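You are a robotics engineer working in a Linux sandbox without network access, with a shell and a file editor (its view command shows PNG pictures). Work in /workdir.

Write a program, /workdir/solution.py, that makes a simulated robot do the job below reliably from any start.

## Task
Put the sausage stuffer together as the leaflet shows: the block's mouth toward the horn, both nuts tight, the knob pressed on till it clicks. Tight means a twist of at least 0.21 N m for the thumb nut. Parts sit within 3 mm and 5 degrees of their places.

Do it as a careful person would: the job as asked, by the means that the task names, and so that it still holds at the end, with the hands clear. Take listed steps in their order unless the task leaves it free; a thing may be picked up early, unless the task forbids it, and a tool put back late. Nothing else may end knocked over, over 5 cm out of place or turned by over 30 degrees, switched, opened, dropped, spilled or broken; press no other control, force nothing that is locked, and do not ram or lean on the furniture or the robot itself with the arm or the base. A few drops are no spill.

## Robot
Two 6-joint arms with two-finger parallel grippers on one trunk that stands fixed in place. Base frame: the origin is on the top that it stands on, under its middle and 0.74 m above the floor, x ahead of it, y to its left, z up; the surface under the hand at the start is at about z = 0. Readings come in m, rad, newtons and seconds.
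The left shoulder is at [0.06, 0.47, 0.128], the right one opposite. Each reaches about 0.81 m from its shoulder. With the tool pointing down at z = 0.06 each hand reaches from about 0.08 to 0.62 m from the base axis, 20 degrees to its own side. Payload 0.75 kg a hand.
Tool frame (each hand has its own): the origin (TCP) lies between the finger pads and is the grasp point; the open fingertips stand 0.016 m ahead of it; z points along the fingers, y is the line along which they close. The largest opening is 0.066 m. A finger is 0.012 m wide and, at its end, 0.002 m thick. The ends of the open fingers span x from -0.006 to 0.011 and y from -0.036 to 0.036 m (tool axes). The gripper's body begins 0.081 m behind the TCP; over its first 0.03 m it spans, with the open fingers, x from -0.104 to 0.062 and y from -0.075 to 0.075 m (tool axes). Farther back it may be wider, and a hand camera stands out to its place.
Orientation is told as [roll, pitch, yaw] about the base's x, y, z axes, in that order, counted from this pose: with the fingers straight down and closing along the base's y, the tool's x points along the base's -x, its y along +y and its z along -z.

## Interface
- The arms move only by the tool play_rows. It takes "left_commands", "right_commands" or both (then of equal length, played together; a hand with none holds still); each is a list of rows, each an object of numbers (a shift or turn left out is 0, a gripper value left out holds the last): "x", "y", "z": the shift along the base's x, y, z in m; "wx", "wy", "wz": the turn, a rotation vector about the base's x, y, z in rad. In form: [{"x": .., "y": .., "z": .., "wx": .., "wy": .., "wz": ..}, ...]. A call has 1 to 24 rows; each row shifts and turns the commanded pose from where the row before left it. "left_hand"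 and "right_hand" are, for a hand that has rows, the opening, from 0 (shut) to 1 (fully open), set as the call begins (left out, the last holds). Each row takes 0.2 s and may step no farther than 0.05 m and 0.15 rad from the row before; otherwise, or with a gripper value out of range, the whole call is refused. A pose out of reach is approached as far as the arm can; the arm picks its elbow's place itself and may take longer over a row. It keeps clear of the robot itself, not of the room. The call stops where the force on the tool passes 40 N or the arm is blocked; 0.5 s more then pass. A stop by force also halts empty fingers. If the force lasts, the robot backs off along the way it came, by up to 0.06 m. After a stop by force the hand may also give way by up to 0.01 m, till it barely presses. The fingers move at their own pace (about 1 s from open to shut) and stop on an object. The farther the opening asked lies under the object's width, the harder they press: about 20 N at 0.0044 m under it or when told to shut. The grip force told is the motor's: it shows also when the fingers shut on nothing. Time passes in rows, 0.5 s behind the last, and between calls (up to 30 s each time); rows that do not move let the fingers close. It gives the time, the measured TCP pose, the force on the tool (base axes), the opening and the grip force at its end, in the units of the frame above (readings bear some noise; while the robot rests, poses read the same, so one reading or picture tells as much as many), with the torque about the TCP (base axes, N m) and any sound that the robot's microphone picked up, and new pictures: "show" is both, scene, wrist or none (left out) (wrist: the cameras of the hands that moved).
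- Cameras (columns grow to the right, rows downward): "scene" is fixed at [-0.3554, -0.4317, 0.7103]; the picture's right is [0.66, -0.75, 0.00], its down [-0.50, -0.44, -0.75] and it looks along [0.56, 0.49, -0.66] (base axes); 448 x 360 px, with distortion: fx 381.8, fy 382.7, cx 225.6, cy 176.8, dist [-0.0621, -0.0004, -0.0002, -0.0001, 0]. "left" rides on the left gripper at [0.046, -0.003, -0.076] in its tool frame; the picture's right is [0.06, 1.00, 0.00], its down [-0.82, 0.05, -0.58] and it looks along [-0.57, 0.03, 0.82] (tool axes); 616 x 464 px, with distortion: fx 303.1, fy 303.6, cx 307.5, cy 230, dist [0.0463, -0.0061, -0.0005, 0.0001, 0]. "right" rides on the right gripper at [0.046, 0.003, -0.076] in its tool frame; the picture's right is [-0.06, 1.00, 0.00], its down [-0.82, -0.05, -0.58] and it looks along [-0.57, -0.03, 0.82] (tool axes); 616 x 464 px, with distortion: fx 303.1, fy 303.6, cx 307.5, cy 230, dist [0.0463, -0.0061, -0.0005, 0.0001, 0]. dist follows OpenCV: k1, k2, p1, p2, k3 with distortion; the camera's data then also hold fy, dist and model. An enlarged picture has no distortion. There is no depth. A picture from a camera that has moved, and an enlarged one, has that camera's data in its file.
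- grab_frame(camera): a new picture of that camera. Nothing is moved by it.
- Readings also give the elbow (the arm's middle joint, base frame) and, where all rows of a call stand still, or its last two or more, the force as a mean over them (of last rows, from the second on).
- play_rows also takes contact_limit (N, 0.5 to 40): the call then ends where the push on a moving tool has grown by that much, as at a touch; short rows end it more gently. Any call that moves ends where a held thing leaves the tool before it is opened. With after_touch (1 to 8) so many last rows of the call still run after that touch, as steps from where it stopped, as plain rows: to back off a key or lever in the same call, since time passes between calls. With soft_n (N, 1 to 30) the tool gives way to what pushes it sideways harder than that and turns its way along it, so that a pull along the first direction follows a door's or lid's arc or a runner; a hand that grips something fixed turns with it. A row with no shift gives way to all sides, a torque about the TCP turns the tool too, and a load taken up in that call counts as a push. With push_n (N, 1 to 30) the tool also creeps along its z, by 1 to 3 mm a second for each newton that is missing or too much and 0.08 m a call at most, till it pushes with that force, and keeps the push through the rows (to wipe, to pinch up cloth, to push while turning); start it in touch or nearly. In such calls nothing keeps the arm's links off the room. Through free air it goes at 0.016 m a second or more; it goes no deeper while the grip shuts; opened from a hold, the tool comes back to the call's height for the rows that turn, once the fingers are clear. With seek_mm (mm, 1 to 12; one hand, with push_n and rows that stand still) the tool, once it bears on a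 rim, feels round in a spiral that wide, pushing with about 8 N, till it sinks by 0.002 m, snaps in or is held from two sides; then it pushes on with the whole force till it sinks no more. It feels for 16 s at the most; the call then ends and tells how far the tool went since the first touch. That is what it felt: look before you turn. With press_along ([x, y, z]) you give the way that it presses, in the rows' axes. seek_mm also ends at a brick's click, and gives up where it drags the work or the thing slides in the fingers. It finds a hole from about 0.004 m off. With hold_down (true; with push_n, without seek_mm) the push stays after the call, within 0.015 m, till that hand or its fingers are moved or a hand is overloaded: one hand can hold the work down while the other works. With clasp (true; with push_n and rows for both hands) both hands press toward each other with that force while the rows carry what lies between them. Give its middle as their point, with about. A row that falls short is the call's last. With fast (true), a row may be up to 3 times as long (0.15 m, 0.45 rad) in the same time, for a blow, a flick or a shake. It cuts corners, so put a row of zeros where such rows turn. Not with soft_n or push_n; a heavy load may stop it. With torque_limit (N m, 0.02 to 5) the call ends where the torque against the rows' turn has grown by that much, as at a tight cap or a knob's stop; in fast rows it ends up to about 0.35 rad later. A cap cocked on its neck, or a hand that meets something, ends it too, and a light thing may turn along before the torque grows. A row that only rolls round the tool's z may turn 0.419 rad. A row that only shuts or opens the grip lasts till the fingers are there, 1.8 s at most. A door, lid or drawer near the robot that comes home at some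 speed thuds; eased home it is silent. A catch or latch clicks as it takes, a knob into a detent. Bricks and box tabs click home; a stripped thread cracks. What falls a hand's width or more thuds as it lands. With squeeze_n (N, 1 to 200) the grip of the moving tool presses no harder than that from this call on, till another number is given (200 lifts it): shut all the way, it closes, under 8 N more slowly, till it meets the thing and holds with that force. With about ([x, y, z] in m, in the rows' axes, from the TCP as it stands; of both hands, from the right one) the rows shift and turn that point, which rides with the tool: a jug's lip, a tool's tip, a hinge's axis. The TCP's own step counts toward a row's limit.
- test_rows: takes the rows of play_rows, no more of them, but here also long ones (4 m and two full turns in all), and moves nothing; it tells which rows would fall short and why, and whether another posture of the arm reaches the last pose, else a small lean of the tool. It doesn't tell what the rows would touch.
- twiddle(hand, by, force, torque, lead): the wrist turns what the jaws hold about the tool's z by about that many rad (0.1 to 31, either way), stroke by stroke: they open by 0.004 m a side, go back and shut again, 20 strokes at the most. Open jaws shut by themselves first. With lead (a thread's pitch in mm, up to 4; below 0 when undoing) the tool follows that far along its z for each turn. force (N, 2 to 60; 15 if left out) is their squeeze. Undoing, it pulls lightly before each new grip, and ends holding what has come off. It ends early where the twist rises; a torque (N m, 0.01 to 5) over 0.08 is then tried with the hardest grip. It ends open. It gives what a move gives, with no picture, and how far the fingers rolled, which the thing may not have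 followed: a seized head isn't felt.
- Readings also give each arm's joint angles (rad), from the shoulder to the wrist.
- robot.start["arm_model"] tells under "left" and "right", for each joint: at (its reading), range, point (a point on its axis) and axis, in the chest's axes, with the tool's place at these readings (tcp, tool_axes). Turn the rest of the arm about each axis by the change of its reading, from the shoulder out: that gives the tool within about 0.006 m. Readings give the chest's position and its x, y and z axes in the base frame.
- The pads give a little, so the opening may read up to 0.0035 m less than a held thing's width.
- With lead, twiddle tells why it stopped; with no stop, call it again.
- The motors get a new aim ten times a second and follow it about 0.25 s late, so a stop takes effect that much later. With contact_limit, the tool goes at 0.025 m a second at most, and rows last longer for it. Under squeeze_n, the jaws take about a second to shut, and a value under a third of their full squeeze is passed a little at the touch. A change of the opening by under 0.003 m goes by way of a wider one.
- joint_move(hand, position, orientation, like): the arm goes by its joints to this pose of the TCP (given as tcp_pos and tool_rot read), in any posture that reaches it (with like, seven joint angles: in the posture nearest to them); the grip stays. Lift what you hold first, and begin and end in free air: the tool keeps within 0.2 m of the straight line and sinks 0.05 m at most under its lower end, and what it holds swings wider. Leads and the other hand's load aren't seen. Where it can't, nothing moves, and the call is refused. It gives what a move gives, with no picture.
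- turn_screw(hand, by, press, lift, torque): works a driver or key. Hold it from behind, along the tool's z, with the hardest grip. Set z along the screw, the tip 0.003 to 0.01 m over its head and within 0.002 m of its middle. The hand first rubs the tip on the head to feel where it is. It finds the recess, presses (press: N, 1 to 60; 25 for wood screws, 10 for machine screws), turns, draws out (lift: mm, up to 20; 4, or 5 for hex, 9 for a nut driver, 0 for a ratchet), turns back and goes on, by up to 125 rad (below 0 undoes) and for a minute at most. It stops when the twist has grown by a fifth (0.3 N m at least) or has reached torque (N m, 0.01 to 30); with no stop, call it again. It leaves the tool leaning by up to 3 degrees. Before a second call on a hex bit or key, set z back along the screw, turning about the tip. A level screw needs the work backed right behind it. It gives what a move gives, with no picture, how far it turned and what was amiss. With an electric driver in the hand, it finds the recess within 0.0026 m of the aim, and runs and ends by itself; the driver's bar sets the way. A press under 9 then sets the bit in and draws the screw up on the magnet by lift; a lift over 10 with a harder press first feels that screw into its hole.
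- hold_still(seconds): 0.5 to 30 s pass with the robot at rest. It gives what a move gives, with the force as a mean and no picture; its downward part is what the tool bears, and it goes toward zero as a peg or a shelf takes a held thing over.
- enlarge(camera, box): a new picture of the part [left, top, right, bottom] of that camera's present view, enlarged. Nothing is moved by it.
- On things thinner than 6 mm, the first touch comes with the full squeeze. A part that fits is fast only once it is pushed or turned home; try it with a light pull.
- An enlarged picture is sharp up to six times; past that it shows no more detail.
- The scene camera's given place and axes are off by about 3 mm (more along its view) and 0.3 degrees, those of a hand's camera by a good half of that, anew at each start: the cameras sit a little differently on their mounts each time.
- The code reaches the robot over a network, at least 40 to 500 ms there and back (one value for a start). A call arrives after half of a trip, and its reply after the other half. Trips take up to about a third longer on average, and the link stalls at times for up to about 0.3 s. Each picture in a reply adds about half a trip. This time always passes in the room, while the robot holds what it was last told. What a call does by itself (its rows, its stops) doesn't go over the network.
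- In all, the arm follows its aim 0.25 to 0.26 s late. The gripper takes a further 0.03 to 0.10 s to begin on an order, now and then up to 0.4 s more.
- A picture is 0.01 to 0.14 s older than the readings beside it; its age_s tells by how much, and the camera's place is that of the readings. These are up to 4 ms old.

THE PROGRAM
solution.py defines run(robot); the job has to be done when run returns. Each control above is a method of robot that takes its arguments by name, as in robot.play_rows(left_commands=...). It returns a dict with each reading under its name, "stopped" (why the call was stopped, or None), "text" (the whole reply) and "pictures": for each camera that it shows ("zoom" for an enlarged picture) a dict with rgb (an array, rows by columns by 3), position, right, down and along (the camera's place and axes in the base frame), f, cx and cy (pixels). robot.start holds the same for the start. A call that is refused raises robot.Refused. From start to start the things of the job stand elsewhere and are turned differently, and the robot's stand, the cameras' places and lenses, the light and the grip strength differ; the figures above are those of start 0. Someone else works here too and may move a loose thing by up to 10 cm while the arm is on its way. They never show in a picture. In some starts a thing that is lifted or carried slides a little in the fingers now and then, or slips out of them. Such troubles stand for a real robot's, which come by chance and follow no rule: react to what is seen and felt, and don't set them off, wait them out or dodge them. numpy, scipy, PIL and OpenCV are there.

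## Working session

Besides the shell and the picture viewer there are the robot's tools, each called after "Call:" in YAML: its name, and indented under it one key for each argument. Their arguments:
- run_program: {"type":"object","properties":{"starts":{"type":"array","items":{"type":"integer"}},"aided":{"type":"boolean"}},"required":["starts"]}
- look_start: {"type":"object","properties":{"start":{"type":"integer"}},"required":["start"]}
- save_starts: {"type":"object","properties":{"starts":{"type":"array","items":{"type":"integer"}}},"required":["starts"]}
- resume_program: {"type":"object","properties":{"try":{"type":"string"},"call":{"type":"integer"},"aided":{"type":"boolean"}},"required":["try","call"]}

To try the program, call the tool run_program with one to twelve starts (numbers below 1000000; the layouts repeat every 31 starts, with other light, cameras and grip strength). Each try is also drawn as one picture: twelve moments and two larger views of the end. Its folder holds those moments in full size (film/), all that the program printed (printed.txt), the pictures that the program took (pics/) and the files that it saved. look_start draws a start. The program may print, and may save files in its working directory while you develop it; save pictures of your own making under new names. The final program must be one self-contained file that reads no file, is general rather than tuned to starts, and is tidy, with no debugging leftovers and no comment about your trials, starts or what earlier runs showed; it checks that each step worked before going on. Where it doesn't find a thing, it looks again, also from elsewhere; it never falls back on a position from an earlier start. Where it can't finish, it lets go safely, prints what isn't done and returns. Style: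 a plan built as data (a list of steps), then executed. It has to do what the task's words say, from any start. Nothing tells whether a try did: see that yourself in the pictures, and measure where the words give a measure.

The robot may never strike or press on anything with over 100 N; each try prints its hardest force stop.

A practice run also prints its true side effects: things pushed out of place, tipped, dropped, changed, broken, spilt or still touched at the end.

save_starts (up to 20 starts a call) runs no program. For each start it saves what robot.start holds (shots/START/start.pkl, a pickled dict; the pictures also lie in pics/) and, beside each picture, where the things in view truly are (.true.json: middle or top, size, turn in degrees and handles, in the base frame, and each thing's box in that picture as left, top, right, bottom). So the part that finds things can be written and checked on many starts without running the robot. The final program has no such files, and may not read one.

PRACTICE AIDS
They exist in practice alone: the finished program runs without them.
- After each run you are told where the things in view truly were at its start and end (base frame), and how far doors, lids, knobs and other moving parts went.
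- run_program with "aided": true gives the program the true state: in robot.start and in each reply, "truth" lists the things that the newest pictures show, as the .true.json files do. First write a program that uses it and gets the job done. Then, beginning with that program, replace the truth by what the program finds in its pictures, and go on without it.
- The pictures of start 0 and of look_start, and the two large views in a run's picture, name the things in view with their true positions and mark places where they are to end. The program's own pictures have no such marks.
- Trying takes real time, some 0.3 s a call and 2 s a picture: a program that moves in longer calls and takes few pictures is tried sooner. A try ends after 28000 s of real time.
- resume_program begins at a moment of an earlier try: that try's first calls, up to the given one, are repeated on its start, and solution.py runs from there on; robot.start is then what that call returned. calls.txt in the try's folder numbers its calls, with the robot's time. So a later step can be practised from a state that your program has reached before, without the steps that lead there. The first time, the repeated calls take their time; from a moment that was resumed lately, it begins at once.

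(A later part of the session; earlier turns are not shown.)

```bash
cd /workdir; ls; wc -l src/*.py dev/*; cat src/a_geometry.py src/b_shape.py src/c_parts.py
```

```text
dev
pics
runs
shots
solution.py
src
src_old0
start0
    85 src/a_geometry.py
   202 src/b_shape.py
   195 src/c_parts.py
    88 src/d_picture.py
    65 src/e_chain.py
   365 src/f_world.py
   159 src/g_search.py
   195 src/h_room.py
   129 src/i_arm.py
   184 src/j_cell.py
   210 src/k_job.py
   153 dev/ba.pkl
   131 dev/ba.py
     8 dev/ba2.py
     8 dev/build.py
    50 dev/dry.py
    21 dev/e1.py
    52 dev/e2.py
    27 dev/e3.py
    10 dev/e4.py
    61 dev/e5.py
     4 dev/ed.py
     9 dev/err.py
    30 dev/err2.py
    39 dev/explib.py
    13 dev/fing.py
    21 dev/fing2.py
    43 dev/fing3.py
    95 dev/harness.py
    17 dev/m0.py
    10 dev/mk.py
    15 dev/mont.py
    61 dev/parts_fit.py
  1680 dev/reg_006_start6.pkl
  1599 dev/reg_006_start9.pkl
    30 dev/rp.py
    15 dev/servo.py
    19 dev/servo2.py
    10 dev/servo3.py
    12 dev/servo4.py
    16 dev/servo5.py
     1 dev/sum.sh
    29 dev/sv.py
    13 dev/t1.py
    29 dev/t2.py
    12 dev/t3.py
    15 dev/truth.py
     9 dev/viz.py
    22 dev/x_servo.py
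  6266 total
import functools
import itertools
from typing import NamedTuple

import cv2
import numpy as np
from scipy.ndimage import gaussian_filter1d
from scipy.spatial import ConvexHull
from scipy.spatial.transform import Rotation

# ---------------------------------------------------------------------------------------------
# Poses (4 x 4 matrices or stacks of them; lengths are in mm throughout, angles in rad)
# ---------------------------------------------------------------------------------------------

DEG = np.pi / 180
X, Y, Z = np.eye(3)


def norm(v):
    return np.linalg.norm(v, axis=-1)


def unit(v):
    return v / (norm(v)[..., None] + 1e-12)


def dot(a, b):
    return np.einsum('...i,...i->...', a, b)


def wrap(angle, period=2 * np.pi):
    return (angle + period / 2) % period - period / 2


def pose(position=(0, 0, 0), turn=(0, 0, 0)):
    stack = np.shape(turn)[:-1]
    T = np.zeros(np.broadcast_shapes(np.shape(position)[:-1], stack) + (4, 4))
    T[..., :3, :3] = Rotation.from_rotvec(np.reshape(turn, (-1, 3))).as_matrix().reshape(stack + (3, 3))
    T[..., :3, 3], T[..., 3, 3] = position, 1
    return T


def turned(axis, angle):
    return pose(turn=np.multiply.outer(angle, axis))


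def lifted(T, height):
    return pose(np.multiply.outer(height, Z)) @ T


def swing(start, end):
    """The smallest turn that takes one direction to another."""
    axis = np.cross(start, end)
    return unit(axis) * np.arctan2(norm(axis), dot(start, end))[..., None]


def inverse(T):
    return np.linalg.inv(T)


def apply(T, points):
    shift = T[:3, 3] if T.ndim == 2 else T[..., None, :3, 3]
    return np.asarray(points, float) @ np.swapaxes(T[..., :3, :3], -1, -2) + shift


def difference(A, B):
    """Shift and turn, in base axes, that take pose B to pose A."""
    return np.r_[A[:3, 3] - B[:3, 3], Rotation.from_matrix(A[:3, :3] @ B[:3, :3].T).as_rotvec()]


def moved(T, step):
    """Pose T after a shift and a turn about its own origin, both in base axes."""
    out = pose(turn=step[..., 3:]) @ T
    out[..., :3, 3] = T[..., :3, 3] + step[..., :3]
    return out


def bearing(v):
    return np.arctan2(v[..., 1], v[..., 0])


def twists(T):
    """Base-frame twists (columns) of small shifts along and turns about the axes of T."""
    R = T[:3, :3]
    return np.block([[R, np.cross(T[:3, 3], R.T).T], [np.zeros((3, 3)), R]])
from a_geometry import *
# ---------------------------------------------------------------------------------------------
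# Shapes: sampled edges for matching, convex bodies for hiding and clearance
# ---------------------------------------------------------------------------------------------

ANY, RED, DARK, WHITE, BRASS, BROWN, LIGHT = range(7)

# Mix of log r, g, b that is higher on a material than on what lies around it.
TONES = np.array([[0, 0, 0], [1, -1, 0], [-.9, 0, .2], [-.5, 0, 1], [0, 1, -1], [0, -.8, 0],
                  [.7, 0, 0]])


def spaced(start, end, spacing):
    return np.linspace(start, end, int(abs(end - start) / spacing) + 2)


def circle(radius, z, count=8):
    return [(radius * np.cos(a), radius * np.sin(a), z) for a in np.arange(count) * 2 * np.pi / count]


class Cylinder:
    """Upright cylinder; with a bore it is a tube."""

    def __init__(self, at, radius, low, high, bore=0.):
        self.at, self.radius, self.low, self.high, self.bore = np.array(at), radius, low, high, bore

    def crossed(self, eye, rays, slack):
        """Which of the segments from eye to eye + ray pass deeper than slack through the body."""
        rise = np.where(np.abs(rays[:, 2]) < 1e-6, 1e-6, rays[:, 2])
        ends = np.array([(z - eye[2]) / rise for z in (self.low + slack, self.high - slack)])
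        offset, flat = eye[:2] - self.at, rays[:, :2]
        length = dot(flat, flat) + 1e-9
        middle = -(flat @ offset) / length
        miss = offset @ offset - middle ** 2 * length
        outer = np.sqrt(np.maximum((self.radius - slack) ** 2 - miss, 0) / length)
        first = np.maximum(np.maximum(ends.min(0), middle - outer), 0)
        last = np.minimum(np.minimum(ends.max(0), middle + outer), 1)
        if not self.bore:
            return first < last
        inner = np.sqrt(np.maximum((self.bore + slack) ** 2 - miss, 0) / length)
        return (first < last) & ((first < middle - inner) | (last > middle + inner))

    def distance(self, points):
        r = np.linalg.norm(points[:, :2] - self.at, axis=1)
        side = np.maximum(r - self.radius, self.bore - r) if self.bore else r - self.radius
        end = np.maximum(self.low - points[:, 2], points[:, 2] - self.high)
        return np.where((side > 0) & (end > 0), np.hypot(side, end), np.maximum(side, end))

    def surface(self, spacing):
        rings = [(self.radius, z) for z in spaced(self.low, self.high, spacing)]
        rings += [(r, z) for r in spaced(self.bore, self.radius, spacing)[:-1] for z in (self.low, self.high)]
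        return np.vstack([circle(r, z, int(2 * np.pi * r / spacing) + 3) for r, z in rings]) + [*self.at, 0]


class Hull:
    """Convex hull of some corner points."""

    def __init__(self, corners):
        self.corners = np.array(corners, float)
        planes = np.unique(ConvexHull(self.corners).equations.round(5), axis=0)
        self.normals, self.offsets = planes[:, :3], planes[:, 3]

    def crossed(self, eye, rays, slack):
        slope = rays @ self.normals.T + 1e-9
        cut = -(self.normals @ eye + self.offsets + np.reshape(slack, (-1, 1))) / slope
        first = np.where(slope < 0, cut, 0).max(1)
        last = np.where(slope > 0, cut, 1).min(1)
        return np.maximum(first, 0) < np.minimum(last, 1)

    def distance(self, points):
        return (self.normals @ points.T + self.offsets[:, None]).max(0)

    def surface(self, spacing):
        points, inner = [], []
        for face in self.corners[ConvexHull(self.corners).simplices]:
            count = int(norm(face - np.roll(face, 1, 0)).max() / spacing) + 1
            mix = np.array([(a, b, count - a - b) for a in range(count + 1) for b in range(count + 1 - a)])
            points.append(mix @ face / count)
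            inner.append(np.count_nonzero(mix, axis=1))
        points = np.vstack(points)[np.argsort(np.concatenate(inner))]
        return points[np.unique(points // (.8 * spacing), axis=0, return_index=True)[1]]


def box(x, y, z):
    return Hull([(a, b, c) for a in x for b in y for c in z])


class Shape:
    """A rigid body. Each edge sample has a point, a tangent, the normals of its two faces, a
    rounding radius, its length, a tone, and whether it also shows when both faces are seen."""
    SPACING = 1.37

    def __init__(self, period=0., grain=7):
        """The shape looks the same after a turn by period about z; with 0 it is round."""
        self.samples = np.zeros((0, 16))
        self.bodies, self.grain = [], grain
        self.period, self.spindle = period, None if period else Z

    def middle(self):
        return (self.samples[:, :3].min(0) + self.samples[:, :3].max(0)) / 2

    def skin(self):
        return np.vstack([body.surface(self.grain) for body in self.bodies])

    def edge(self, points, tangent, first, second, length, tone, rounding=0., crease=False):
        rows = np.zeros((len(points), 16))
        for i, column in enumerate((points, tangent, first, second)):
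            rows[:, 3 * i:3 * i + 3] = column
        rows[:, 12], rows[:, 13], rows[:, 14], rows[:, 15] = rounding, length, tone, crease
        self.samples = np.vstack([self.samples, rows])

    def fractions(self, length):
        count = int(length / self.SPACING) + 1
        return (np.arange(count) + .5) / count, length / count

    def line(self, start, end, first, second, tone, **how):
        start, span = np.array(start, float), np.subtract(end, start)
        along, length = self.fractions(np.linalg.norm(span))
        self.edge(start + along[:, None] * span, unit(span), first, second, length, tone, **how)

    def ring(self, at, radius, z, first, second, tone, arc=(0, 2 * np.pi), **how):
        """A level circle or arc; the faces' normals are given as (outward, upward)."""
        outside = radius + how.get('rounding', 0)
        along, length = self.fractions(outside * abs(arc[1] - arc[0]))
        angle = arc[0] + along * (arc[1] - arc[0])
        out = np.c_[np.cos(angle), np.sin(angle), 0 * angle]
        normals = [unit(n[0] * out + n[1] * Z) for n in (first, second)]
        self.edge(np.r_[at, z] + radius * out, np.cross(Z, out), *normals, length, tone, **how)

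    def flanks(self, at, start, end, tone):
        """The two outlines of an upright cylinder or slim cone between two (radius, z)."""
        along, length = self.fractions(end[1] - start[1])
        radius, z = (np.array(start) + along[:, None] * np.subtract(end, start)).T
        for way in (Z, -Z):
            self.edge(np.r_[at, 0] + z[:, None] * Z, way, 0, 0, length, tone, rounding=radius)

    def drum(self, radius, low, high, tone, at=(0, 0), bore=0., foot=True, crease=False):
        self.flanks(at, (radius, low), (radius, high), tone)
        self.ring(at, radius, high, (0, 1), (1, 0), tone, crease=crease)
        if foot:
            self.ring(at, radius, low, (0, -1), (1, 0), tone, crease=crease)
        self.bodies.append(Cylinder(at, radius, low, high, bore))

    def pin(self, radius, low, high, bevel, at=(0, 0)):
        """A steel rod with a bevelled tip."""
        self.flanks(at, (radius, low), (radius, high - bevel), ANY)
        self.ring(at, radius, high - bevel, (1, 1), (1, 0), ANY)
        self.ring(at, radius - bevel, high, (0, 1), (1, 1), ANY)
        self.bodies.append(Cylinder(at, radius, low, high - bevel))

    def hole(self, radius, z, tone=LIGHT, at=(0, 0), up=1):
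        self.ring(at, radius, z, (0, up), (-1, 0), tone, crease=True)

    def brick(self, x, y, z, tone, rounding=0., crease=False, foot=True):
        """An axis-parallel box between the given bounds."""
        bounds = np.array([x, y, z], float) + [rounding, -rounding]
        for i, j, k in ((0, 1, 2), (1, 0, 2), (2, 0, 1)):
            for a, b in ((0, 0), (0, 1), (1, 0), (1, 1)):
                if foot or k != 2 or b:
                    ends = np.zeros((2, 3))
                    ends[:, i], ends[:, j], ends[:, k] = bounds[i], bounds[j, a], bounds[k, b]
                    self.line(*ends, (2 * a - 1) * np.eye(3)[j], (2 * b - 1) * np.eye(3)[k], tone,
                              rounding=rounding, crease=crease)
        self.bodies.append(box(x, y, z))

    def include(self, other, T):
        """Take over the edges of another shape, placed at T."""
        rows = other.samples.copy()
        rows[:, :12] = (rows[:, :12].reshape(-1, 3) @ T[:3, :3].T).reshape(-1, 12)
        rows[:, :3] += T[:3, 3]
        self.samples = np.vstack([self.samples, rows])

    def outline(self, eye, chosen=None):
        """Index, point, outward direction and tone of the samples that face an eye point."""
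        rows = self.samples if chosen is None else self.samples[chosen]
        core, tangent, first, second = (rows[:, i:i + 3] for i in (0, 3, 6, 9))
        rounding = rows[:, 12]
        sight = eye - core
        sight -= dot(sight, tangent)[:, None] * tangent
        facing = (dot(first, sight) > rounding).astype(int) + (dot(second, sight) > rounding)
        ratio = (rounding / (np.linalg.norm(sight, axis=1) + 1e-9))[:, None]
        smooth = ~first.any(1)
        side = np.cross(tangent, unit(sight))
        side[dot(side, first + second) < 0] *= -1
        outward = side * np.sqrt(np.maximum(1 - ratio ** 2, 0)) + unit(sight) * ratio
        shown = (smooth & (ratio[:, 0] < .8)) | (facing == 1) | ((facing == 2) & (rows[:, 15] > 0))
        index = np.flatnonzero(shown | (chosen is not None))
        tone = np.where((facing == 2) & (rows[:, 14] != LIGHT), ANY, rows[:, 14]).astype(int)
        inward = (facing == 2) & (dot(outward, second - dot(second, first)[:, None] * first) < 0)
        outward[inward] *= -1
        return index, (core + rounding[:, None] * outward)[index], outward[index], tone[index]

    def hides(self, eye, points, slack):
        hidden = np.zeros(len(points), bool)
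        for body in self.bodies:
            hidden |= body.crossed(eye, points - eye, slack)
        return hidden

    def distance(self, points):
        return np.min([body.distance(points) for body in self.bodies], axis=0)
from b_shape import *
# ---------------------------------------------------------------------------------------------
# The kit and the robot. The base's frame lies under its pocket, x along the posts, horn to -y
# ---------------------------------------------------------------------------------------------

BOARD = 10.
POST = 64.
POST_TOP = 197.8
ROD_TOP = 175.
AXIS = (0, 0)


def base_shape():
    shape = Shape(2 * np.pi)
    fillet = 3.5
    corners = [(73, 43, 12, 0, 1), (-73, 43, 12, 1, 2), (-73, -28, 12, 2, 3), (-32, -46, -6, 1, 0),
               (-16, -82, 10, 2, 3), (16, -82, 10, 3, 4), (32, -46, -6, 2, 1), (73, -28, 12, 3, 4)]
    for z, up in ((16 - fillet, 1), (fillet + .6, -1)):
        for (x, y, radius, begin, end), following in zip(corners, corners[1:] + corners[:1]):
            arc = np.array([begin, end]) * np.pi / 2
            shape.ring((x, y), abs(radius - fillet), z, (0, up), (np.sign(radius), 0), RED, arc,
                       rounding=fillet)
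            out = np.sign(radius) * np.array([np.cos(arc[1]), np.sin(arc[1]), 0])
            shape.line([x, y, z] + (radius - fillet) * out,
                       [*following[:2], z] + (following[2] - fillet) * out, up * Z, out, RED,
                       rounding=fillet)
    shape.bodies += [box((-81, 81), (-36, 51), (0, 15)), box((-23, 23), (-89, 0), (0, 15))]
    for side in (-1, 1):
        at = (side * POST, 0)
        shape.flanks(at, (9, 35), (9, 109), ANY)
        shape.ring(at, 9, 109, (0, 1), (1, 0), ANY, crease=True)
        shape.bodies.append(Cylinder(at, 9, 16, 109))
        shape.pin(4, 109, POST_TOP, 1.3, at)
        for front, back, half in ((-37, -29, 18), (-86, -78, 16.5)):
            x = side * half
            shape.line((x, front, 16), (x, front, 43), -Y, side * X, ANY)
            shape.line((x, back, 16), (x, back, 43), Y, side * X, ANY)
            shape.line((x, front, 43), (x, back, 43), Z, side * X, ANY, crease=True)
            shape.bodies.append(box((x, x - 7 * side), (front, back), (16, 43)))
    return shape


def block_shape():
    shape = Shape(2 * np.pi)
    shape.brick((-23, 23), (-23, 23), (0, 33.7), WHITE, rounding=2)
    shape.bodies = [box((-22.2, 22.2), (-22.2, 22.2), (1, 33)), Cylinder(AXIS, 12, 33, 41)]
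    shape.hole(8.9, 41.8)
    mouth = Shape()
    mouth.ring(AXIS, 9.4, 0, (0, 1), (-.01, 1), LIGHT, crease=True)
    shape.include(mouth, pose((0, -23, 18), X * np.pi / 2))
    return shape


def horn_shape():
    """The frame lies in the middle of the flange's face; the tube points to -y."""
    upright = Shape()
    upright.drum(13.4, 0, 4.1, ANY, crease=True)
    profile = [(9.5, 4.1), (9.5, 20), (8, 45), (8, 85)]
    for start, end in zip(profile, profile[1:]):
        upright.flanks(AXIS, start, end, ANY)
    upright.ring(AXIS, 8, 85, (0, 1), (1, 0), ANY, crease=True)
    shape = Shape(2 * np.pi)
    shape.spindle = Y
    shape.include(upright, turned(X, np.pi / 2))
    for piece in ([(13.4, 0), (13.4, 4.1)], profile[:3], profile[2:]):
        shape.bodies.append(Hull([(radius * np.cos(angle), -y, radius * np.sin(angle))
                                  for radius, y in piece for angle in np.arange(12) * 30 * DEG]))
    return shape


def barrel_shape():
    shape = Shape()
    shape.drum(38.15, .5, 99.4, ANY, bore=35.6, crease=True)
    shape.hole(35.1, 98.6, ANY)
    shape.hole(14.95, 3.5, ANY)
    shape.hole(14.95, .5, ANY, up=-1)
    shape.bodies.append(Cylinder(AXIS, 37, .5, 3.5, bore=15))
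    return shape


def plunger_shape():
    shape = Shape()
    shape.drum(34.25, 1, 19.8, WHITE)
    for z, way in ((7.4, .01), (12.3, -.01)):
        shape.ring(AXIS, 34.25, z, (1, 0), (1, way), ANY, crease=True)
    shape.pin(6, 19.8, ROD_TOP, 1.8)
    return shape


def lid_shape():
    shape = Shape()
    shape.drum(38.3, 5.8, 9.5, DARK, bore=6.5)
    shape.drum(15.6, 9.5, 25.4, ANY, bore=6.5, foot=False, crease=True)
    shape.drum(34, .5, 5.8, ANY, bore=6.5)
    shape.hole(6.85, 25.4)
    shape.hole(6.85, .5, up=-1)
    return shape


def sleeve_shape():
    shape = Shape()
    shape.drum(8.85, .3, 60.5, DARK)
    shape.hole(4.55, 60.5)
    shape.hole(4.55, .3, up=-1)
    return shape


def bar_shape():
    shape = Shape(np.pi)
    shape.brick((-79.8, 79.8), (-16.8, 16.8), (.3, 11.9), RED)
    for x, radius in ((-POST, 4.9), (0, 10.65), (POST, 4.9)):
        shape.hole(radius, 11.9, ANY, (x, 0))
    return shape


def bush_shape():
    shape = Shape()
    shape.drum(14.9, 11, 21.9, ANY, crease=True)
    shape.drum(9.9, .5, 11, ANY, crease=True)
    shape.hole(6.6, 21.9, ANY)
    shape.hole(6.6, .5, ANY, up=-1)
    return shape


def nut_shape():
    shape = Shape()
    shape.drum(15.7, 5, 17.7, DARK)
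    shape.drum(8, .3, 5, ANY, crease=True)
    shape.hole(4.5, 17.7)
    shape.hole(4.5, .3, up=-1)
    return shape


def knob_shape():
    shape = Shape()
    shape.flanks(AXIS, (16, 1), (16, 17), BROWN)
    shape.flanks(AXIS, (21.85, 22.5), (21.85, 32), BROWN)
    shape.ring(AXIS, 16, .5, (0, -1), (1, 0), BROWN)
    shape.ring(AXIS, 21.85, 22.5, (.7, -1), (1, 0), BROWN)
    shape.ring(AXIS, 17.85, 32, (.5, 1), (1, 0), BROWN, rounding=4)
    shape.bodies += [Cylinder(AXIS, 16, .5, 38), Cylinder(AXIS, 21.6, 22.5, 32)]
    return shape


def leaflet_shape():
    sheet, slope = Shape(), turned(X, -30 * DEG)
    sheet.brick((-210, 210), (0, 2), (0, 305), WHITE)
    shape = Shape(2 * np.pi)
    shape.include(sheet, slope)
    shape.bodies.append(Hull(apply(slope, sheet.bodies[0].corners)))
    return shape


def trunk_shape():
    shape = Shape()
    shape.bodies = [Cylinder(AXIS, 46, 0, 45), Cylinder(AXIS, 38, 45, 85),
                    Hull([(x + 24 * np.cos(angle), 24 * np.sin(angle), z)
                          for x, z in ((3, 60), (-170, 620)) for angle in np.arange(8) * 45 * DEG])]
    shape.bodies += [Cylinder((60, y), radius, 0, top)
                     for y in (-470, 470) for radius, top in ((105, 12), (70, 150))]
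    return shape


def finger_shape(side):
    """One finger in tool axes, with the inner face of its tip at y = 0."""
    shape, flip = Shape(), np.array([1, side, 1])
    shape.line(flip * (-2, .17, 14), flip * (-23.13, 5.95, -45), -side * Y, -X, DARK)
    shape.line(flip * (-1, -.13, 16), flip * (6, -.13, 16), -side * Y, Z, DARK)
    shape.line(flip * (8.73, 4.3, 14), flip * (16.36, 18.19, -22), unit(X + .25 * Z), side * Y, DARK)
    sections = (((-2, 8), (0, 3), 16), ((-14, 17), (3.7, 18), -22), ((-23, 24), (5.5, 24), -46),
                ((-23, 24), (5.5, 25), -70))
    shape.bodies = [Hull([flip * (x, y, z) for xs, ys, z in sections for x in xs for y in ys]),
                    Hull([flip * (21 + 9.5 * np.cos(angle), y, 9.5 * np.sin(angle) - 40)
                          for y in (5, 24) for angle in np.arange(8) * 45 * DEG])]
    return shape


def palm_shape():
    """Rail, motor, wrist, bracket and camera of a gripper, in tool axes."""
    shape = Shape(grain=11)
    shape.bodies = [box((-17, 21), (-75, 75), (-98, -68)), box((-31, 35), (-30, 30), (-100, -90)),
                    box((-28, 28), (-22, 22), (-150, -98)), box((-30, 30), (-30, 30), (-225, -150)),
                    box((-104, -58), (-24, 24), (-148, -100)), box((-60, -28), (-15, 15), (-142, -118)),
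                    box((20, 62), (-10, 10), (-93, -72))]
    return shape


SHAPES = dict(base=base_shape(), block=block_shape(), horn=horn_shape(), barrel=barrel_shape(),
              plunger=plunger_shape(), lid=lid_shape(), sleeve=sleeve_shape(), bar=bar_shape(),
              bush=bush_shape(), nut=nut_shape(), knob=knob_shape(), leaflet=leaflet_shape())
TRUNK, PALM = trunk_shape(), palm_shape()
FINGERS = {side: finger_shape(side) for side in (-1, 1)}
LIMB, LIMB_RADIUS, TABLE = Shape(), 32, Shape()
LIMB.bodies.append(Cylinder(AXIS, LIMB_RADIUS, -10, 310))
TABLE.bodies.append(box((-1000, 1000), (-1000, 1000), (-1000, 0)))
```

```bash
cd /workdir; cat src/d_picture.py src/e_chain.py src/f_world.py
```

```text
from b_shape import *
# ---------------------------------------------------------------------------------------------
# Pictures
# ---------------------------------------------------------------------------------------------


class Picture:
    """A camera picture with its lens model and the measurements made in it."""

    def __init__(self, camera, data):
        self.camera = camera
        self.rgb = data['rgb'].astype(np.float32)
        self.size = np.array(self.rgb.shape[1::-1])
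        self.focal = np.array([data['f'], data.get('fy', data['f'])])
        self.centre = np.array([data['cx'], data['cy']])
        self.bend = np.array(data.get('dist', [0, 0]))[:2]
        axes = np.array([data['right'], data['down'], data['along']]).T
        self.told = pose(1000 * np.array(data['position']), Rotation.from_matrix(axes).as_rotvec())
        self.floor = .2 * float(np.percentile(self.rgb[::4, ::4], 75))
        self.fields, self.fits = {}, {}

    def project(self, points):
        """Pixels of points given in the camera's frame."""
        flat = points[..., :2] / np.maximum(points[..., 2:], 5)
        square = np.minimum(dot(flat, flat), 3)[..., None]
        return self.centre + self.focal * flat * (1 + square * (self.bend[0] + square * self.bend[1]))

    def inside(self, pixels, margin=3):
        return np.all((pixels > margin) & (pixels < self.size - 1 - margin), axis=-1)

    def colours(self, pixels):
        return cv2.remap(self.rgb, pixels.astype(np.float32), None, cv2.INTER_LINEAR,
                         borderMode=cv2.BORDER_REPLICATE)

    def slope(self):
        log = np.log(cv2.GaussianBlur(self.rgb, (0, 0), 1.) + self.floor)
        return (cv2.Sobel(log, -1, 1, 0) + 1j * cv2.Sobel(log, -1, 0, 1)) / 8

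    def field(self, tone, blur):
        """Blurred edge directions as complex numbers; for ANY with doubled angle."""
        if tone not in self.fields:
            if tone == ANY:
                field = dot(self.slope, self.slope) / (dot(self.slope, self.slope.conj()) + .04 ** 2)
            else:
                slope = -self.slope @ TONES[tone]
                field = slope * np.abs(slope) / (np.abs(slope) ** 2 + .025 ** 2)
            self.fields[tone] = np.dstack([field.real, field.imag]).astype(np.float32)
        if (tone, blur) not in self.fields:
            parts = cv2.GaussianBlur(self.fields[tone], (0, 0), blur) * np.float32(np.hypot(1, blur / 2))
            self.fields[tone, blur] = parts.view(np.complex64)[..., 0]
        return self.fields[tone, blur]

    def agreement(self, pixels, normals, tones, blur):
        """How well the picture's edges agree with outline samples (last axis), about -1 to 1."""
        col, row = np.moveaxis(np.clip(pixels + .5, 0, self.size - 1).astype(int), -1, 0)
        way = normals[..., 0] - 1j * normals[..., 1]
        score = np.zeros(col.shape, np.float32)
        for tone in np.unique(tones):
            own = tones == tone
            seen = self.field(tone, blur)[row[..., own], col[..., own]]
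            score[..., own] = (seen * way[..., own] ** (2 if tone == ANY else 1)).real
        return np.minimum(score, 1) * self.inside(pixels)

    def edges(self, pixels, normals, tones, reach, count=4):
        """Offsets and strengths of the best edges within reach along each sample's normal."""
        half = int(np.ceil(reach.max())) + 3
        steps = np.arange(-half, half + 1)
        line = pixels[:, None] + steps[:, None] * normals[:, None]
        across = (normals[:, ::-1] * [1, -1])[:, None]
        profile = np.mean([self.colours(line + s * across) for s in (-1.5, -.5, .5, 1.5)], axis=0)
        slope = -gaussian_filter1d(profile, .9, axis=1, order=1)
        level = gaussian_filter1d(profile, 1.5, axis=1) + self.floor
        mix = TONES[tones][:, None] / level

        def response(shift):
            """Edge response next to each place, judged by the colours at that place."""
            near = np.roll(slope, -shift, axis=1)
            plain = np.linalg.norm(near / level, axis=2) * .6
            return np.where(tones[:, None] == ANY, plain, np.maximum(dot(near, mix), .15 * plain))

        before, here, after = response(-1), response(0), response(1)
        peak = (here > before) & (here >= after) & (np.abs(steps) <= reach[:, None] + .5)
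        strength = np.where(peak, here ** 2 / (here ** 2 + .035 ** 2), 0)
        offset = steps + np.clip(.5 * (after - before) / (2 * here - before - after + 1e-9), -1, 1)
        rank = strength * np.exp(-.5 * (steps / reach[:, None]) ** 2)
        best = np.argsort(-rank, axis=1)[:, :count]
        return np.take_along_axis(offset, best, 1), np.take_along_axis(strength, best, 1)
from a_geometry import *
# ---------------------------------------------------------------------------------------------
# Arm kinematics
# ---------------------------------------------------------------------------------------------

DOWN = np.diag([-1., 1, -1, 1])
JOINTS = [0, 1, 3, 4, 5, 6]


def read_pose(reading, hand):
    turn = Rotation.from_euler('xyz', reading[hand + '_tool_rot']).as_rotvec()
    return pose(1000 * np.array(reading[hand + '_tcp_pos']), turn) @ DOWN


class Chain:
    """The six joints of one arm. With all of them at zero it points straight up."""

    def __init__(self, start, hand):
        model = start['arm_model'][hand]
        chest = 1000 * np.array(start['chest position'])
        angles = np.array(model['at'])[JOINTS]
        _, self.shoulder, elbow, _, wrist, _ = 1000 * np.array(model['point'])[JOINTS] + chest
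        self.limits = np.array(model['range'])[JOINTS]
        self.side = np.sign(model['axis'][0][2])
        self.axes = [self.side * Z, Y, Y, self.side * Z, Y, self.side * Z]
        upper = (elbow - self.shoulder) @ (turned(self.axes[0], angles[0]) @ turned(Y, angles[1]))[:3, :3]
        self.crank = np.arctan2(upper[0], upper[2])
        self.upper, self.fore = norm(upper), norm(wrist - elbow)
        self.hand = norm(1000 * np.array(model['tcp']) + chest - wrist)
        self.offsets = [self.shoulder, 0 * Z, upper * [1, 0, 1], 0 * Z, self.fore * Z, 0 * Z]

    def links(self, q):
        """Tool pose, and each joint's point and axis, at the joint angles q."""
        T, points, axes = np.eye(4), [], []
        for offset, axis, angle in zip(self.offsets, self.axes, np.moveaxis(q, -1, 0)):
            T = T @ pose(offset, np.multiply.outer(angle, axis))
            points.append(T[..., :3, 3])
            axes.append(T[..., :3, :3] @ axis)
        return T @ pose(self.hand * Z), np.stack(points, -2), np.stack(axes, -2)

    def forward(self, q):
        return self.links(q)[0]

    def twists(self, q):
        """The base-frame twist (a column) of each joint."""
        _, points, axes = self.links(q)
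        return np.hstack([np.cross(points, axes), axes]).T

    def solve(self, T):
        """Joint angles for the tool pose T with the elbow up; out of reach the arm is straight."""
        wrist = T[..., :3, 3] - self.hand * T[..., :3, 2] - self.shoulder
        waist = bearing(wrist)
        bend = np.arccos(np.clip((dot(wrist, wrist) - self.upper ** 2 - self.fore ** 2)
                                 / (2 * self.upper * self.fore), -1, 1))
        rise = (np.arctan2(norm(wrist[..., :2]), wrist[..., 2])
                - np.arctan2(self.fore * np.sin(bend), self.upper + self.fore * np.cos(bend)))
        R = turned(Y, -rise - bend) @ turned(Z, -waist) @ T
        return np.stack([self.side * waist, rise - self.crank, bend + self.crank,
                         self.side * bearing(R[..., :, 2]), np.arccos(np.clip(R[..., 2, 2], -1, 1)),
                         self.side * np.arctan2(R[..., 2, 1], -R[..., 2, 0])], -1)

    def margin(self, q):
        """How far, in rad, the joints stay from their ends and from a straight elbow or wrist."""
        low = np.maximum(self.limits[:, 0], [-np.pi, -np.pi, self.crank + .25, -np.pi, .25, -np.pi])
        return np.minimum(q - low, self.limits[:, 1] - q).min(-1)
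from c_parts import *
from d_picture import *
from e_chain import *
# ---------------------------------------------------------------------------------------------
# What is known: one Kalman filter over the cameras, the arms' errors and the things' poses
# ---------------------------------------------------------------------------------------------

HANDS = ('left', 'right')
OTHER = dict(left='right', right='left')


def spread(flat, up, tilt, yaw):
    """Standard deviations of a pose, from mm and degrees."""
    return np.array([flat, flat, up, tilt * DEG, tilt * DEG, yaw * DEG])


def small_pose(values):
    return pose(values[..., :3], values[..., 3:])


def narrow(judge, count):
    """Random search, from coarse to fine, for six numbers of about unit size; gives their score too."""
    rng, best = np.random.default_rng(0), np.zeros((1, 6))
    for scale, share, keep in ((1, 1, 60), (.25, .5, 30), (.1, .3, 10), (.04, .15, 5), (.015, .1, 1)):
        draws = best[rng.integers(len(best), size=int(share * count))]
        draws = draws + scale * rng.uniform(.3, 1.4, (len(draws), 1)) * rng.normal(size=draws.shape)
        draws[:len(best)], draws[-1] = best, 0
        score = judge(draws, scale) - .003 * dot(draws, draws)
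        best = draws[np.argsort(-score)[:keep]]
    return best[0], float(score.max())


class Fit(NamedTuple):
    """The share of a thing's outline that lies on edges, and the number of samples along it."""
    share: float = 0.
    size: float = 0.


class Thing:
    def __init__(self, name):
        self.name, self.kind = name, name.split()[0]
        self.shape = SHAPES[self.kind]
        self.parent, self.anchor = None, np.eye(4)


class Outline:
    """The visible edge samples of some bodies in one picture, as parallel arrays."""

    def __init__(self, **columns):
        self.__dict__ = columns

    def __getitem__(self, which):
        return Outline(**{key: column[which] for key, column in vars(self).items()})

    def __len__(self):
        return len(self.owner)

    def thinned(self, count):
        """At most count samples, evenly spread over the outline's length in the picture."""
        marks = (np.arange(count) + .5) / count * self.weight.sum()
        return self[np.unique(np.searchsorted(np.cumsum(self.weight), marks))] if len(self) else self


class World:
    ARM_ERRORS = dict(offset=[.05, .03, .03, .07, .05, .06], gain=[.005] * 6,
                      sag=[0, .002, .004, .002, .004, 0], foot=spread(5, 4, .5, .5),
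                      mount=spread(1.5, 1.8, .17, .17), play=[.0008, .0007, .0008, .0015, .0015, .002])

    def __init__(self, start):
        self.x, self.P, self.slots, self.things = np.zeros(0), np.zeros((0, 0)), {}, {}
        self.reset('scene', np.array([4, 4, 8, .006, .006, .006]))
        self.chains = {hand: Chain(start, hand) for hand in HANDS}
        self.scene = Picture('scene', start['pictures']['scene']).told
        self.mounts, self.q, self.width, self.seen_at = {}, {}, {}, {}
        for hand in HANDS:
            self.mounts[hand] = (inverse(read_pose(start, hand))
                                 @ Picture(hand, start['pictures'][hand]).told)
            for key, sigma in self.ARM_ERRORS.items():
                self.reset((hand, key), np.array(sigma))
        self.floor = POST_TOP + 10
        self.note(start)

    # The state

    def reset(self, key, sigma):
        if key not in self.slots:
            self.slots[key] = slice(len(self.x), len(self.x) + 6)
            self.x, self.P = np.pad(self.x, (0, 6)), np.pad(self.P, (0, 6))
        self.fade(key, 0, sigma)

    def fade(self, key, kept, sigma):
        slot = self.slots[key]
        self.x[slot] *= kept
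        self.P[slot] *= kept
        self.P[:, slot] *= kept
        self.P[slot, slot] += np.diag(np.square(sigma))

    def value(self, *key):
        return self.x[self.slots[key if len(key) > 1 else key[0]]]

    def put(self, name, T, sigma, parent=None, camera=None):
        """Say where a thing is and what it moves with: a hand, a thing or nothing. It stays as
        doubtful as it was, or as the camera that newly saw it on the table, and by sigma more."""
        if name not in self.slots:
            self.reset(name, np.zeros(6))
        thing, slot = self.things.setdefault(name, Thing(name)), self.slots[name]
        here = inverse(twists(pose(T[:3, 3])))
        doubt = np.diag([1, 1, 0, 0, 0, 1]) @ here @ self.camera_sway(camera) if camera else here @ self.sway(name)
        thing.parent, thing.anchor, self.x[slot] = parent, inverse(self.pose(parent)) @ T, 0
        A = self.freedom(name) @ (doubt - here @ self.sway(parent))
        self.P[slot] = A @ self.P
        self.P[:, slot] = self.P @ A.T
        self.loosen(name, sigma)

    def freedom(self, name):
        """Takes a shift and a turn from base axes to a thing's own, less the turn that doesn't show."""
        own, spindle = np.kron(np.eye(2), self.pose(name)[:3, :3].T), self.things[name].shape.spindle
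        return own if spindle is None else np.diag(np.r_[1, 1, 1, 1 - spindle]) @ own

    def loosen(self, name, sigma, pivot=None):
        """Allow that a thing has shifted, and turned about a pivot, by about sigma in base axes."""
        lever = np.zeros(3) if pivot is None else pivot - self.pose(name)[:3, 3]
        root = self.freedom(name) @ twists(pose(lever)) * sigma
        self.P[self.slots[name], self.slots[name]] += root @ root.T

    def note(self, reading):
        for hand in HANDS:
            self.q[hand] = self.chains[hand].solve(read_pose(reading, hand))
            self.width[hand] = 1000 * reading[hand + '_grip_width']

    # True poses, and how they vary with the state

    def load(self, hand, q):
        """Rough torque of the arm's weight on each joint, in N m."""
        T, points, axes = self.chains[hand].links(q)
        shoulder, elbow, wrist = (points[..., [i], :] for i in (1, 2, 4))
        masses = ((1, .8, (shoulder + 2 * elbow) / 3), (2, .75, .4 * elbow + .6 * wrist),
                  (5, .8, apply(T, [(-10, 0, -105)])))
        return sum(.00981 * mass * (np.arange(6) <= link) * np.cross(at - points, axes)[..., 2]
                   for link, mass, at in masses)

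    def true_angles(self, hand, q):
        return (q + self.value(hand, 'offset') + self.value(hand, 'play')
                + self.value(hand, 'gain') * q + self.value(hand, 'sag') * self.load(hand, q))

    def tool(self, hand, q):
        return (small_pose(self.value(hand, 'foot'))
                @ self.chains[hand].forward(self.true_angles(hand, q)))

    def angles_for(self, hand, T):
        """The readings of the joints that truly bring the tool to T."""
        true = self.chains[hand].solve(inverse(small_pose(self.value(hand, 'foot'))) @ T)
        q = true - self.value(hand, 'offset')
        for _ in range(2):
            q = q + true - self.true_angles(hand, q)
        return q

    def pose(self, name):
        if name is None:
            return np.eye(4)
        if name in HANDS:
            return self.tool(name, self.q[name])
        thing = self.things[name]
        return self.pose(thing.parent) @ thing.anchor @ small_pose(self.value(name))

    def sway(self, name):
        """The base-frame twist of a hand or thing for a change of each state."""
        J = np.zeros((6, len(self.x)))
        if name in HANDS:
            q = self.q[name]
            joints = self.chains[name].twists(self.true_angles(name, q))
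            for key, factor in (('offset', 1), ('play', 1), ('gain', q), ('sag', self.load(name, q))):
                J[:, self.slots[name, key]] = joints * factor
            J[:, self.slots[name, 'foot']] = np.eye(6)
        elif name is not None:
            J = self.sway(self.things[name].parent)
            J[:, self.slots[name]] = twists(self.pose(name))
        return J

    def mount(self, hand):
        return self.mounts[hand] @ small_pose(self.value(hand, 'mount'))

    def camera(self, camera):
        if camera in HANDS:
            return self.pose(camera) @ self.mount(camera)
        return self.scene @ small_pose(self.value('scene'))

    def camera_sway(self, camera):
        J = self.sway(camera if camera in HANDS else None)
        J[:, self.slots[(camera, 'mount') if camera in HANDS else 'scene']] = twists(self.camera(camera))
        return J

    # What a camera should see

    def fingers(self, hand):
        T = self.pose(hand)
        return [(hand, FINGERS[side], T @ pose(side * self.width[hand] / 2 * Y)) for side in (-1, 1)]

    def limbs(self, hand):
        _, points, _ = self.chains[hand].links(self.true_angles(hand, self.q[hand]))
        out = [(hand, PALM, self.pose(hand))]
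        for start, end in ((points[1], points[2]), (points[2], points[4])):
            out.append((hand, LIMB, pose(start, swing(Z, end - start))))
        return out

    def bodies(self, names=None):
        return [(name, self.things[name].shape, self.pose(name))
                for name in (self.things if names is None else names)]

    def screens(self, camera):
        """The parts of the robot that may hide things from a camera."""
        out = [(None, TRUNK, np.eye(4))]
        for hand in HANDS:
            out += self.fingers(hand) + (self.limbs(hand) if hand != camera else [])
        return out

    def outline(self, picture, bodies, screens, clip=True):
        C = self.camera(picture.camera)
        eye, pieces = C[:3, 3], []
        for name, shape, T in bodies:
            index, points, outward, tone = shape.outline(apply(inverse(T), eye))
            pieces.append((np.full(len(index), name, object), apply(T, points), outward @ T[:3, :3].T,
                           shape.samples[index, 3:6] @ T[:3, :3].T, shape.samples[index, 13], tone))
        owner, point, outward, tangent, length, tone = map(np.concatenate, zip(*pieces))
        local = apply(inverse(C), point)
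        pixel = picture.project(local)
        along, out = (10 * (picture.project(local + .1 * way @ C[:3, :3]) - pixel)
                      for way in (tangent, outward))
        normal = unit(along[:, ::-1] * [1, -1])
        normal *= np.sign(dot(normal, out))[:, None]
        seen = Outline(owner=owner, point=point, local=local, pixel=pixel, normal=normal, tone=tone,
                       weight=np.minimum(1, np.linalg.norm(along, axis=1) * length / 4))
        if clip:
            seen = seen[picture.inside(pixel, 5) & (local[:, 2] > 20)]
        for name, shape, T in screens:
            own = seen.owner == name
            slack = np.where(own, 4, -2) if name in (None, *HANDS) else np.where(own, .25, -.6)
            seen = seen[~shape.hides(apply(inverse(T), eye), apply(inverse(T), seen.point), slack)]
        return seen

    def slopes(self, picture, seen):
        """How far each sample moves along its normal in the picture for a change of each state."""
        pull = np.stack([100 * dot(picture.project(seen.local + .01 * axis) - seen.pixel, seen.normal)
                         for axis in np.eye(3)], axis=1) @ self.camera(picture.camera)[:3, :3].T
        lever = np.hstack([pull, np.cross(seen.point, pull)])
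        H = -lever @ self.camera_sway(picture.camera)
        for name in set(seen.owner):
            H[seen.owner == name] += lever[seen.owner == name] @ self.sway(name)
        return H

    # Learning from a picture

    def admit(self, picture):
        """Take a hand's joint angles from its picture; its play renews as it travels."""
        hand = picture.camera
        if hand in HANDS:
            q = self.chains[hand].solve(picture.told @ inverse(self.mounts[hand]))
            kept = .9 * np.exp(-np.linalg.norm(q - self.seen_at.get(hand, q)) / .5)
            self.fade((hand, 'play'), kept, np.sqrt(1 - kept ** 2) * np.array(self.ARM_ERRORS['play']))
            self.q[hand] = self.seen_at[hand] = q

    def correct(self, prior, H, residual, weight):
        """One Gauss-Newton step from the prior state; gives the covariance that goes with it."""
        information = H.T @ (H * weight[:, None])
        after = np.linalg.solve(np.eye(len(prior)) + self.P @ information, self.P)
        self.x = prior + after @ (H.T @ (weight * (residual + H @ (self.x - prior))))
        return (after + after.T) / 2

    def match(self, picture, names, shrink, reach):
        """Pair the outlines with the picture's edges. Gives slopes, offsets and weights for a fit."""
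        hand = picture.camera
        empty = hand in HANDS and self.width[hand] > 25 and not self.held(hand)
        bodies = self.bodies(names) + (self.fingers(hand) if empty else [])
        seen = self.outline(picture, bodies, self.screens(hand) + self.bodies()) if bodies else []
        if len(seen) == 0:
            return np.zeros((0, len(self.x))), np.zeros(0), np.zeros(0)
        H = self.slopes(picture, seen)
        noise = np.hypot(.6, .2 * picture.focal[0] / seen.local[:, 2])
        doubt = np.minimum(3 * np.sqrt(np.abs(dot(H @ self.P, H))), reach * noise)
        span = np.maximum(shrink * doubt, 3 * noise)
        offsets, strengths = picture.edges(seen.pixel, seen.normal, seen.tone, span)
        best = np.argmax(strengths * np.exp(-1.4 * (offsets / span[:, None]) ** 2), axis=1)
        offset, strength = (a[np.arange(len(best)), best] for a in (offsets, strengths))
        trust = seen.weight * strength / (1 + (offset / (.4 * span)) ** 2) ** 2
        hit = seen.weight * np.minimum(1, 2 * strength) * np.exp(-.5 * (offset / (1.3 * noise)) ** 4)
        for name in set(seen.owner):
            own = seen.owner == name
            size = seen.weight[own].sum()
            trust[own] /= 1 + trust[own].sum() / 40
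            picture.fits[name] = Fit(hit[own].sum() / size, size)
        return H, offset, trust / (.6 * span) ** 2

    def align(self, pictures, names, reach=14):
        """Fit the state to the things named for each picture; gives the covariance after the fit."""
        prior = self.x.copy()
        for shrink in (1, .75, .5, .3, .15, 0):
            matches = [self.match(picture, some, shrink, reach) for picture, some in zip(pictures, names)]
            after = self.correct(prior, *map(np.concatenate, zip(*matches)))
        return after

    def observe(self, pictures):
        """Learn from pictures, leaving out the things that they don't show where expected."""
        prior = self.x.copy()
        names = [name for name in self.things if name != 'leaflet']
        after = self.align(pictures, [names] * len(pictures))
        shown = [[name for name in names if name in picture.fits] for picture in pictures]
        good = [[name for name in some if picture.fits[name].share > .35]
                for picture, some in zip(pictures, shown)]
        if good != shown:
            self.x = prior
            after = self.align(pictures, good)
        self.P = after

    def held(self, hand):
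        return next((name for name, thing in self.things.items() if thing.parent == hand), None)

    def relate(self, camera, name, T, sigma):
        """Take it as measured that a thing has the pose T in a camera's frame; gives the covariance."""
        prior = self.x.copy()
        for _ in range(4):
            own = self.pose(name)
            J = inverse(twists(pose(own[:3, 3]))) @ (self.sway(name) - self.camera_sway(camera))
            after = self.correct(prior, J, difference(self.camera(camera) @ T, own), sigma ** -2)
        return after

    def orient(self, picture, name):
        """Find a hand camera's pose from a known thing when it may be many degrees off."""
        def judge(draws, scale):
            pixels = picture.project(apply(inverse(moved(C, draws @ root.T)), seen.point))
            return picture.agreement(pixels, seen.normal, seen.tone, round(12 * scale ** .55, 1)).mean(1)

        seen = self.outline(picture, self.bodies([name]), self.bodies([name])).thinned(160)
        if len(seen):
            C = self.camera(picture.camera)
            J = inverse(twists(pose(C[:3, 3]))) @ self.camera_sway(picture.camera)
            root = np.linalg.cholesky(J @ self.P @ J.T + np.diag(spread(3, 3, .1, .5) ** 2))
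            found = moved(C, root @ narrow(judge, 12000)[0])
            self.relate(picture.camera, name, inverse(found) @ self.pose(name), spread(.1, .1, .02, .02))

    def seek(self, pictures, name, sigma, pivot):
        """Find a thing that may have shifted, and turned about a pivot, by some sigma; gives a score."""
        def shifted(draws):
            return moved(pose(pivot), draws * sigma) @ pose(-pivot)

        def judge(draws, scale):
            motion, scores = shifted(draws), []
            for picture, seen in views:
                pixels = picture.project(apply(inverse(self.camera(picture.camera)) @ motion, seen.point))
                blur = .4 * sigma[:3].mean() * scale ** .55 * picture.focal[0] / seen.local[:, 2].mean()
                scores.append(picture.agreement(pixels, seen.normal, seen.tone, max(1, round(blur))))
            return np.hstack(scores).mean(1)

        views = [(picture, self.outline(picture, self.bodies([name]), self.screens(picture.camera) + self.bodies()))
                 for picture in pictures]
        views = [(picture, seen.thinned(90)) for picture, seen in views if seen.weight.sum() > 10]
        best, score = narrow(judge, 4000) if views else (None, 0.)
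        if score > .3:
            T, spindle, camera = self.pose(name), self.things[name].shape.spindle, views[0][0].camera
            found = shifted(best) @ T
            if spindle is not None:
                found = moved(T, np.r_[found[:3, 3] - T[:3, 3], swing(T[:3, :3] @ spindle, found[:3, :3] @ spindle)])
            self.loosen(name, 1.5 * sigma, pivot)
            self.P = self.relate(camera, name, inverse(self.camera(camera)) @ found, spread(.5, .7, .7, .7))
            self.loosen(name, np.minimum(sigma, spread(.6, .8, 1, 1)), pivot)
        return score
```

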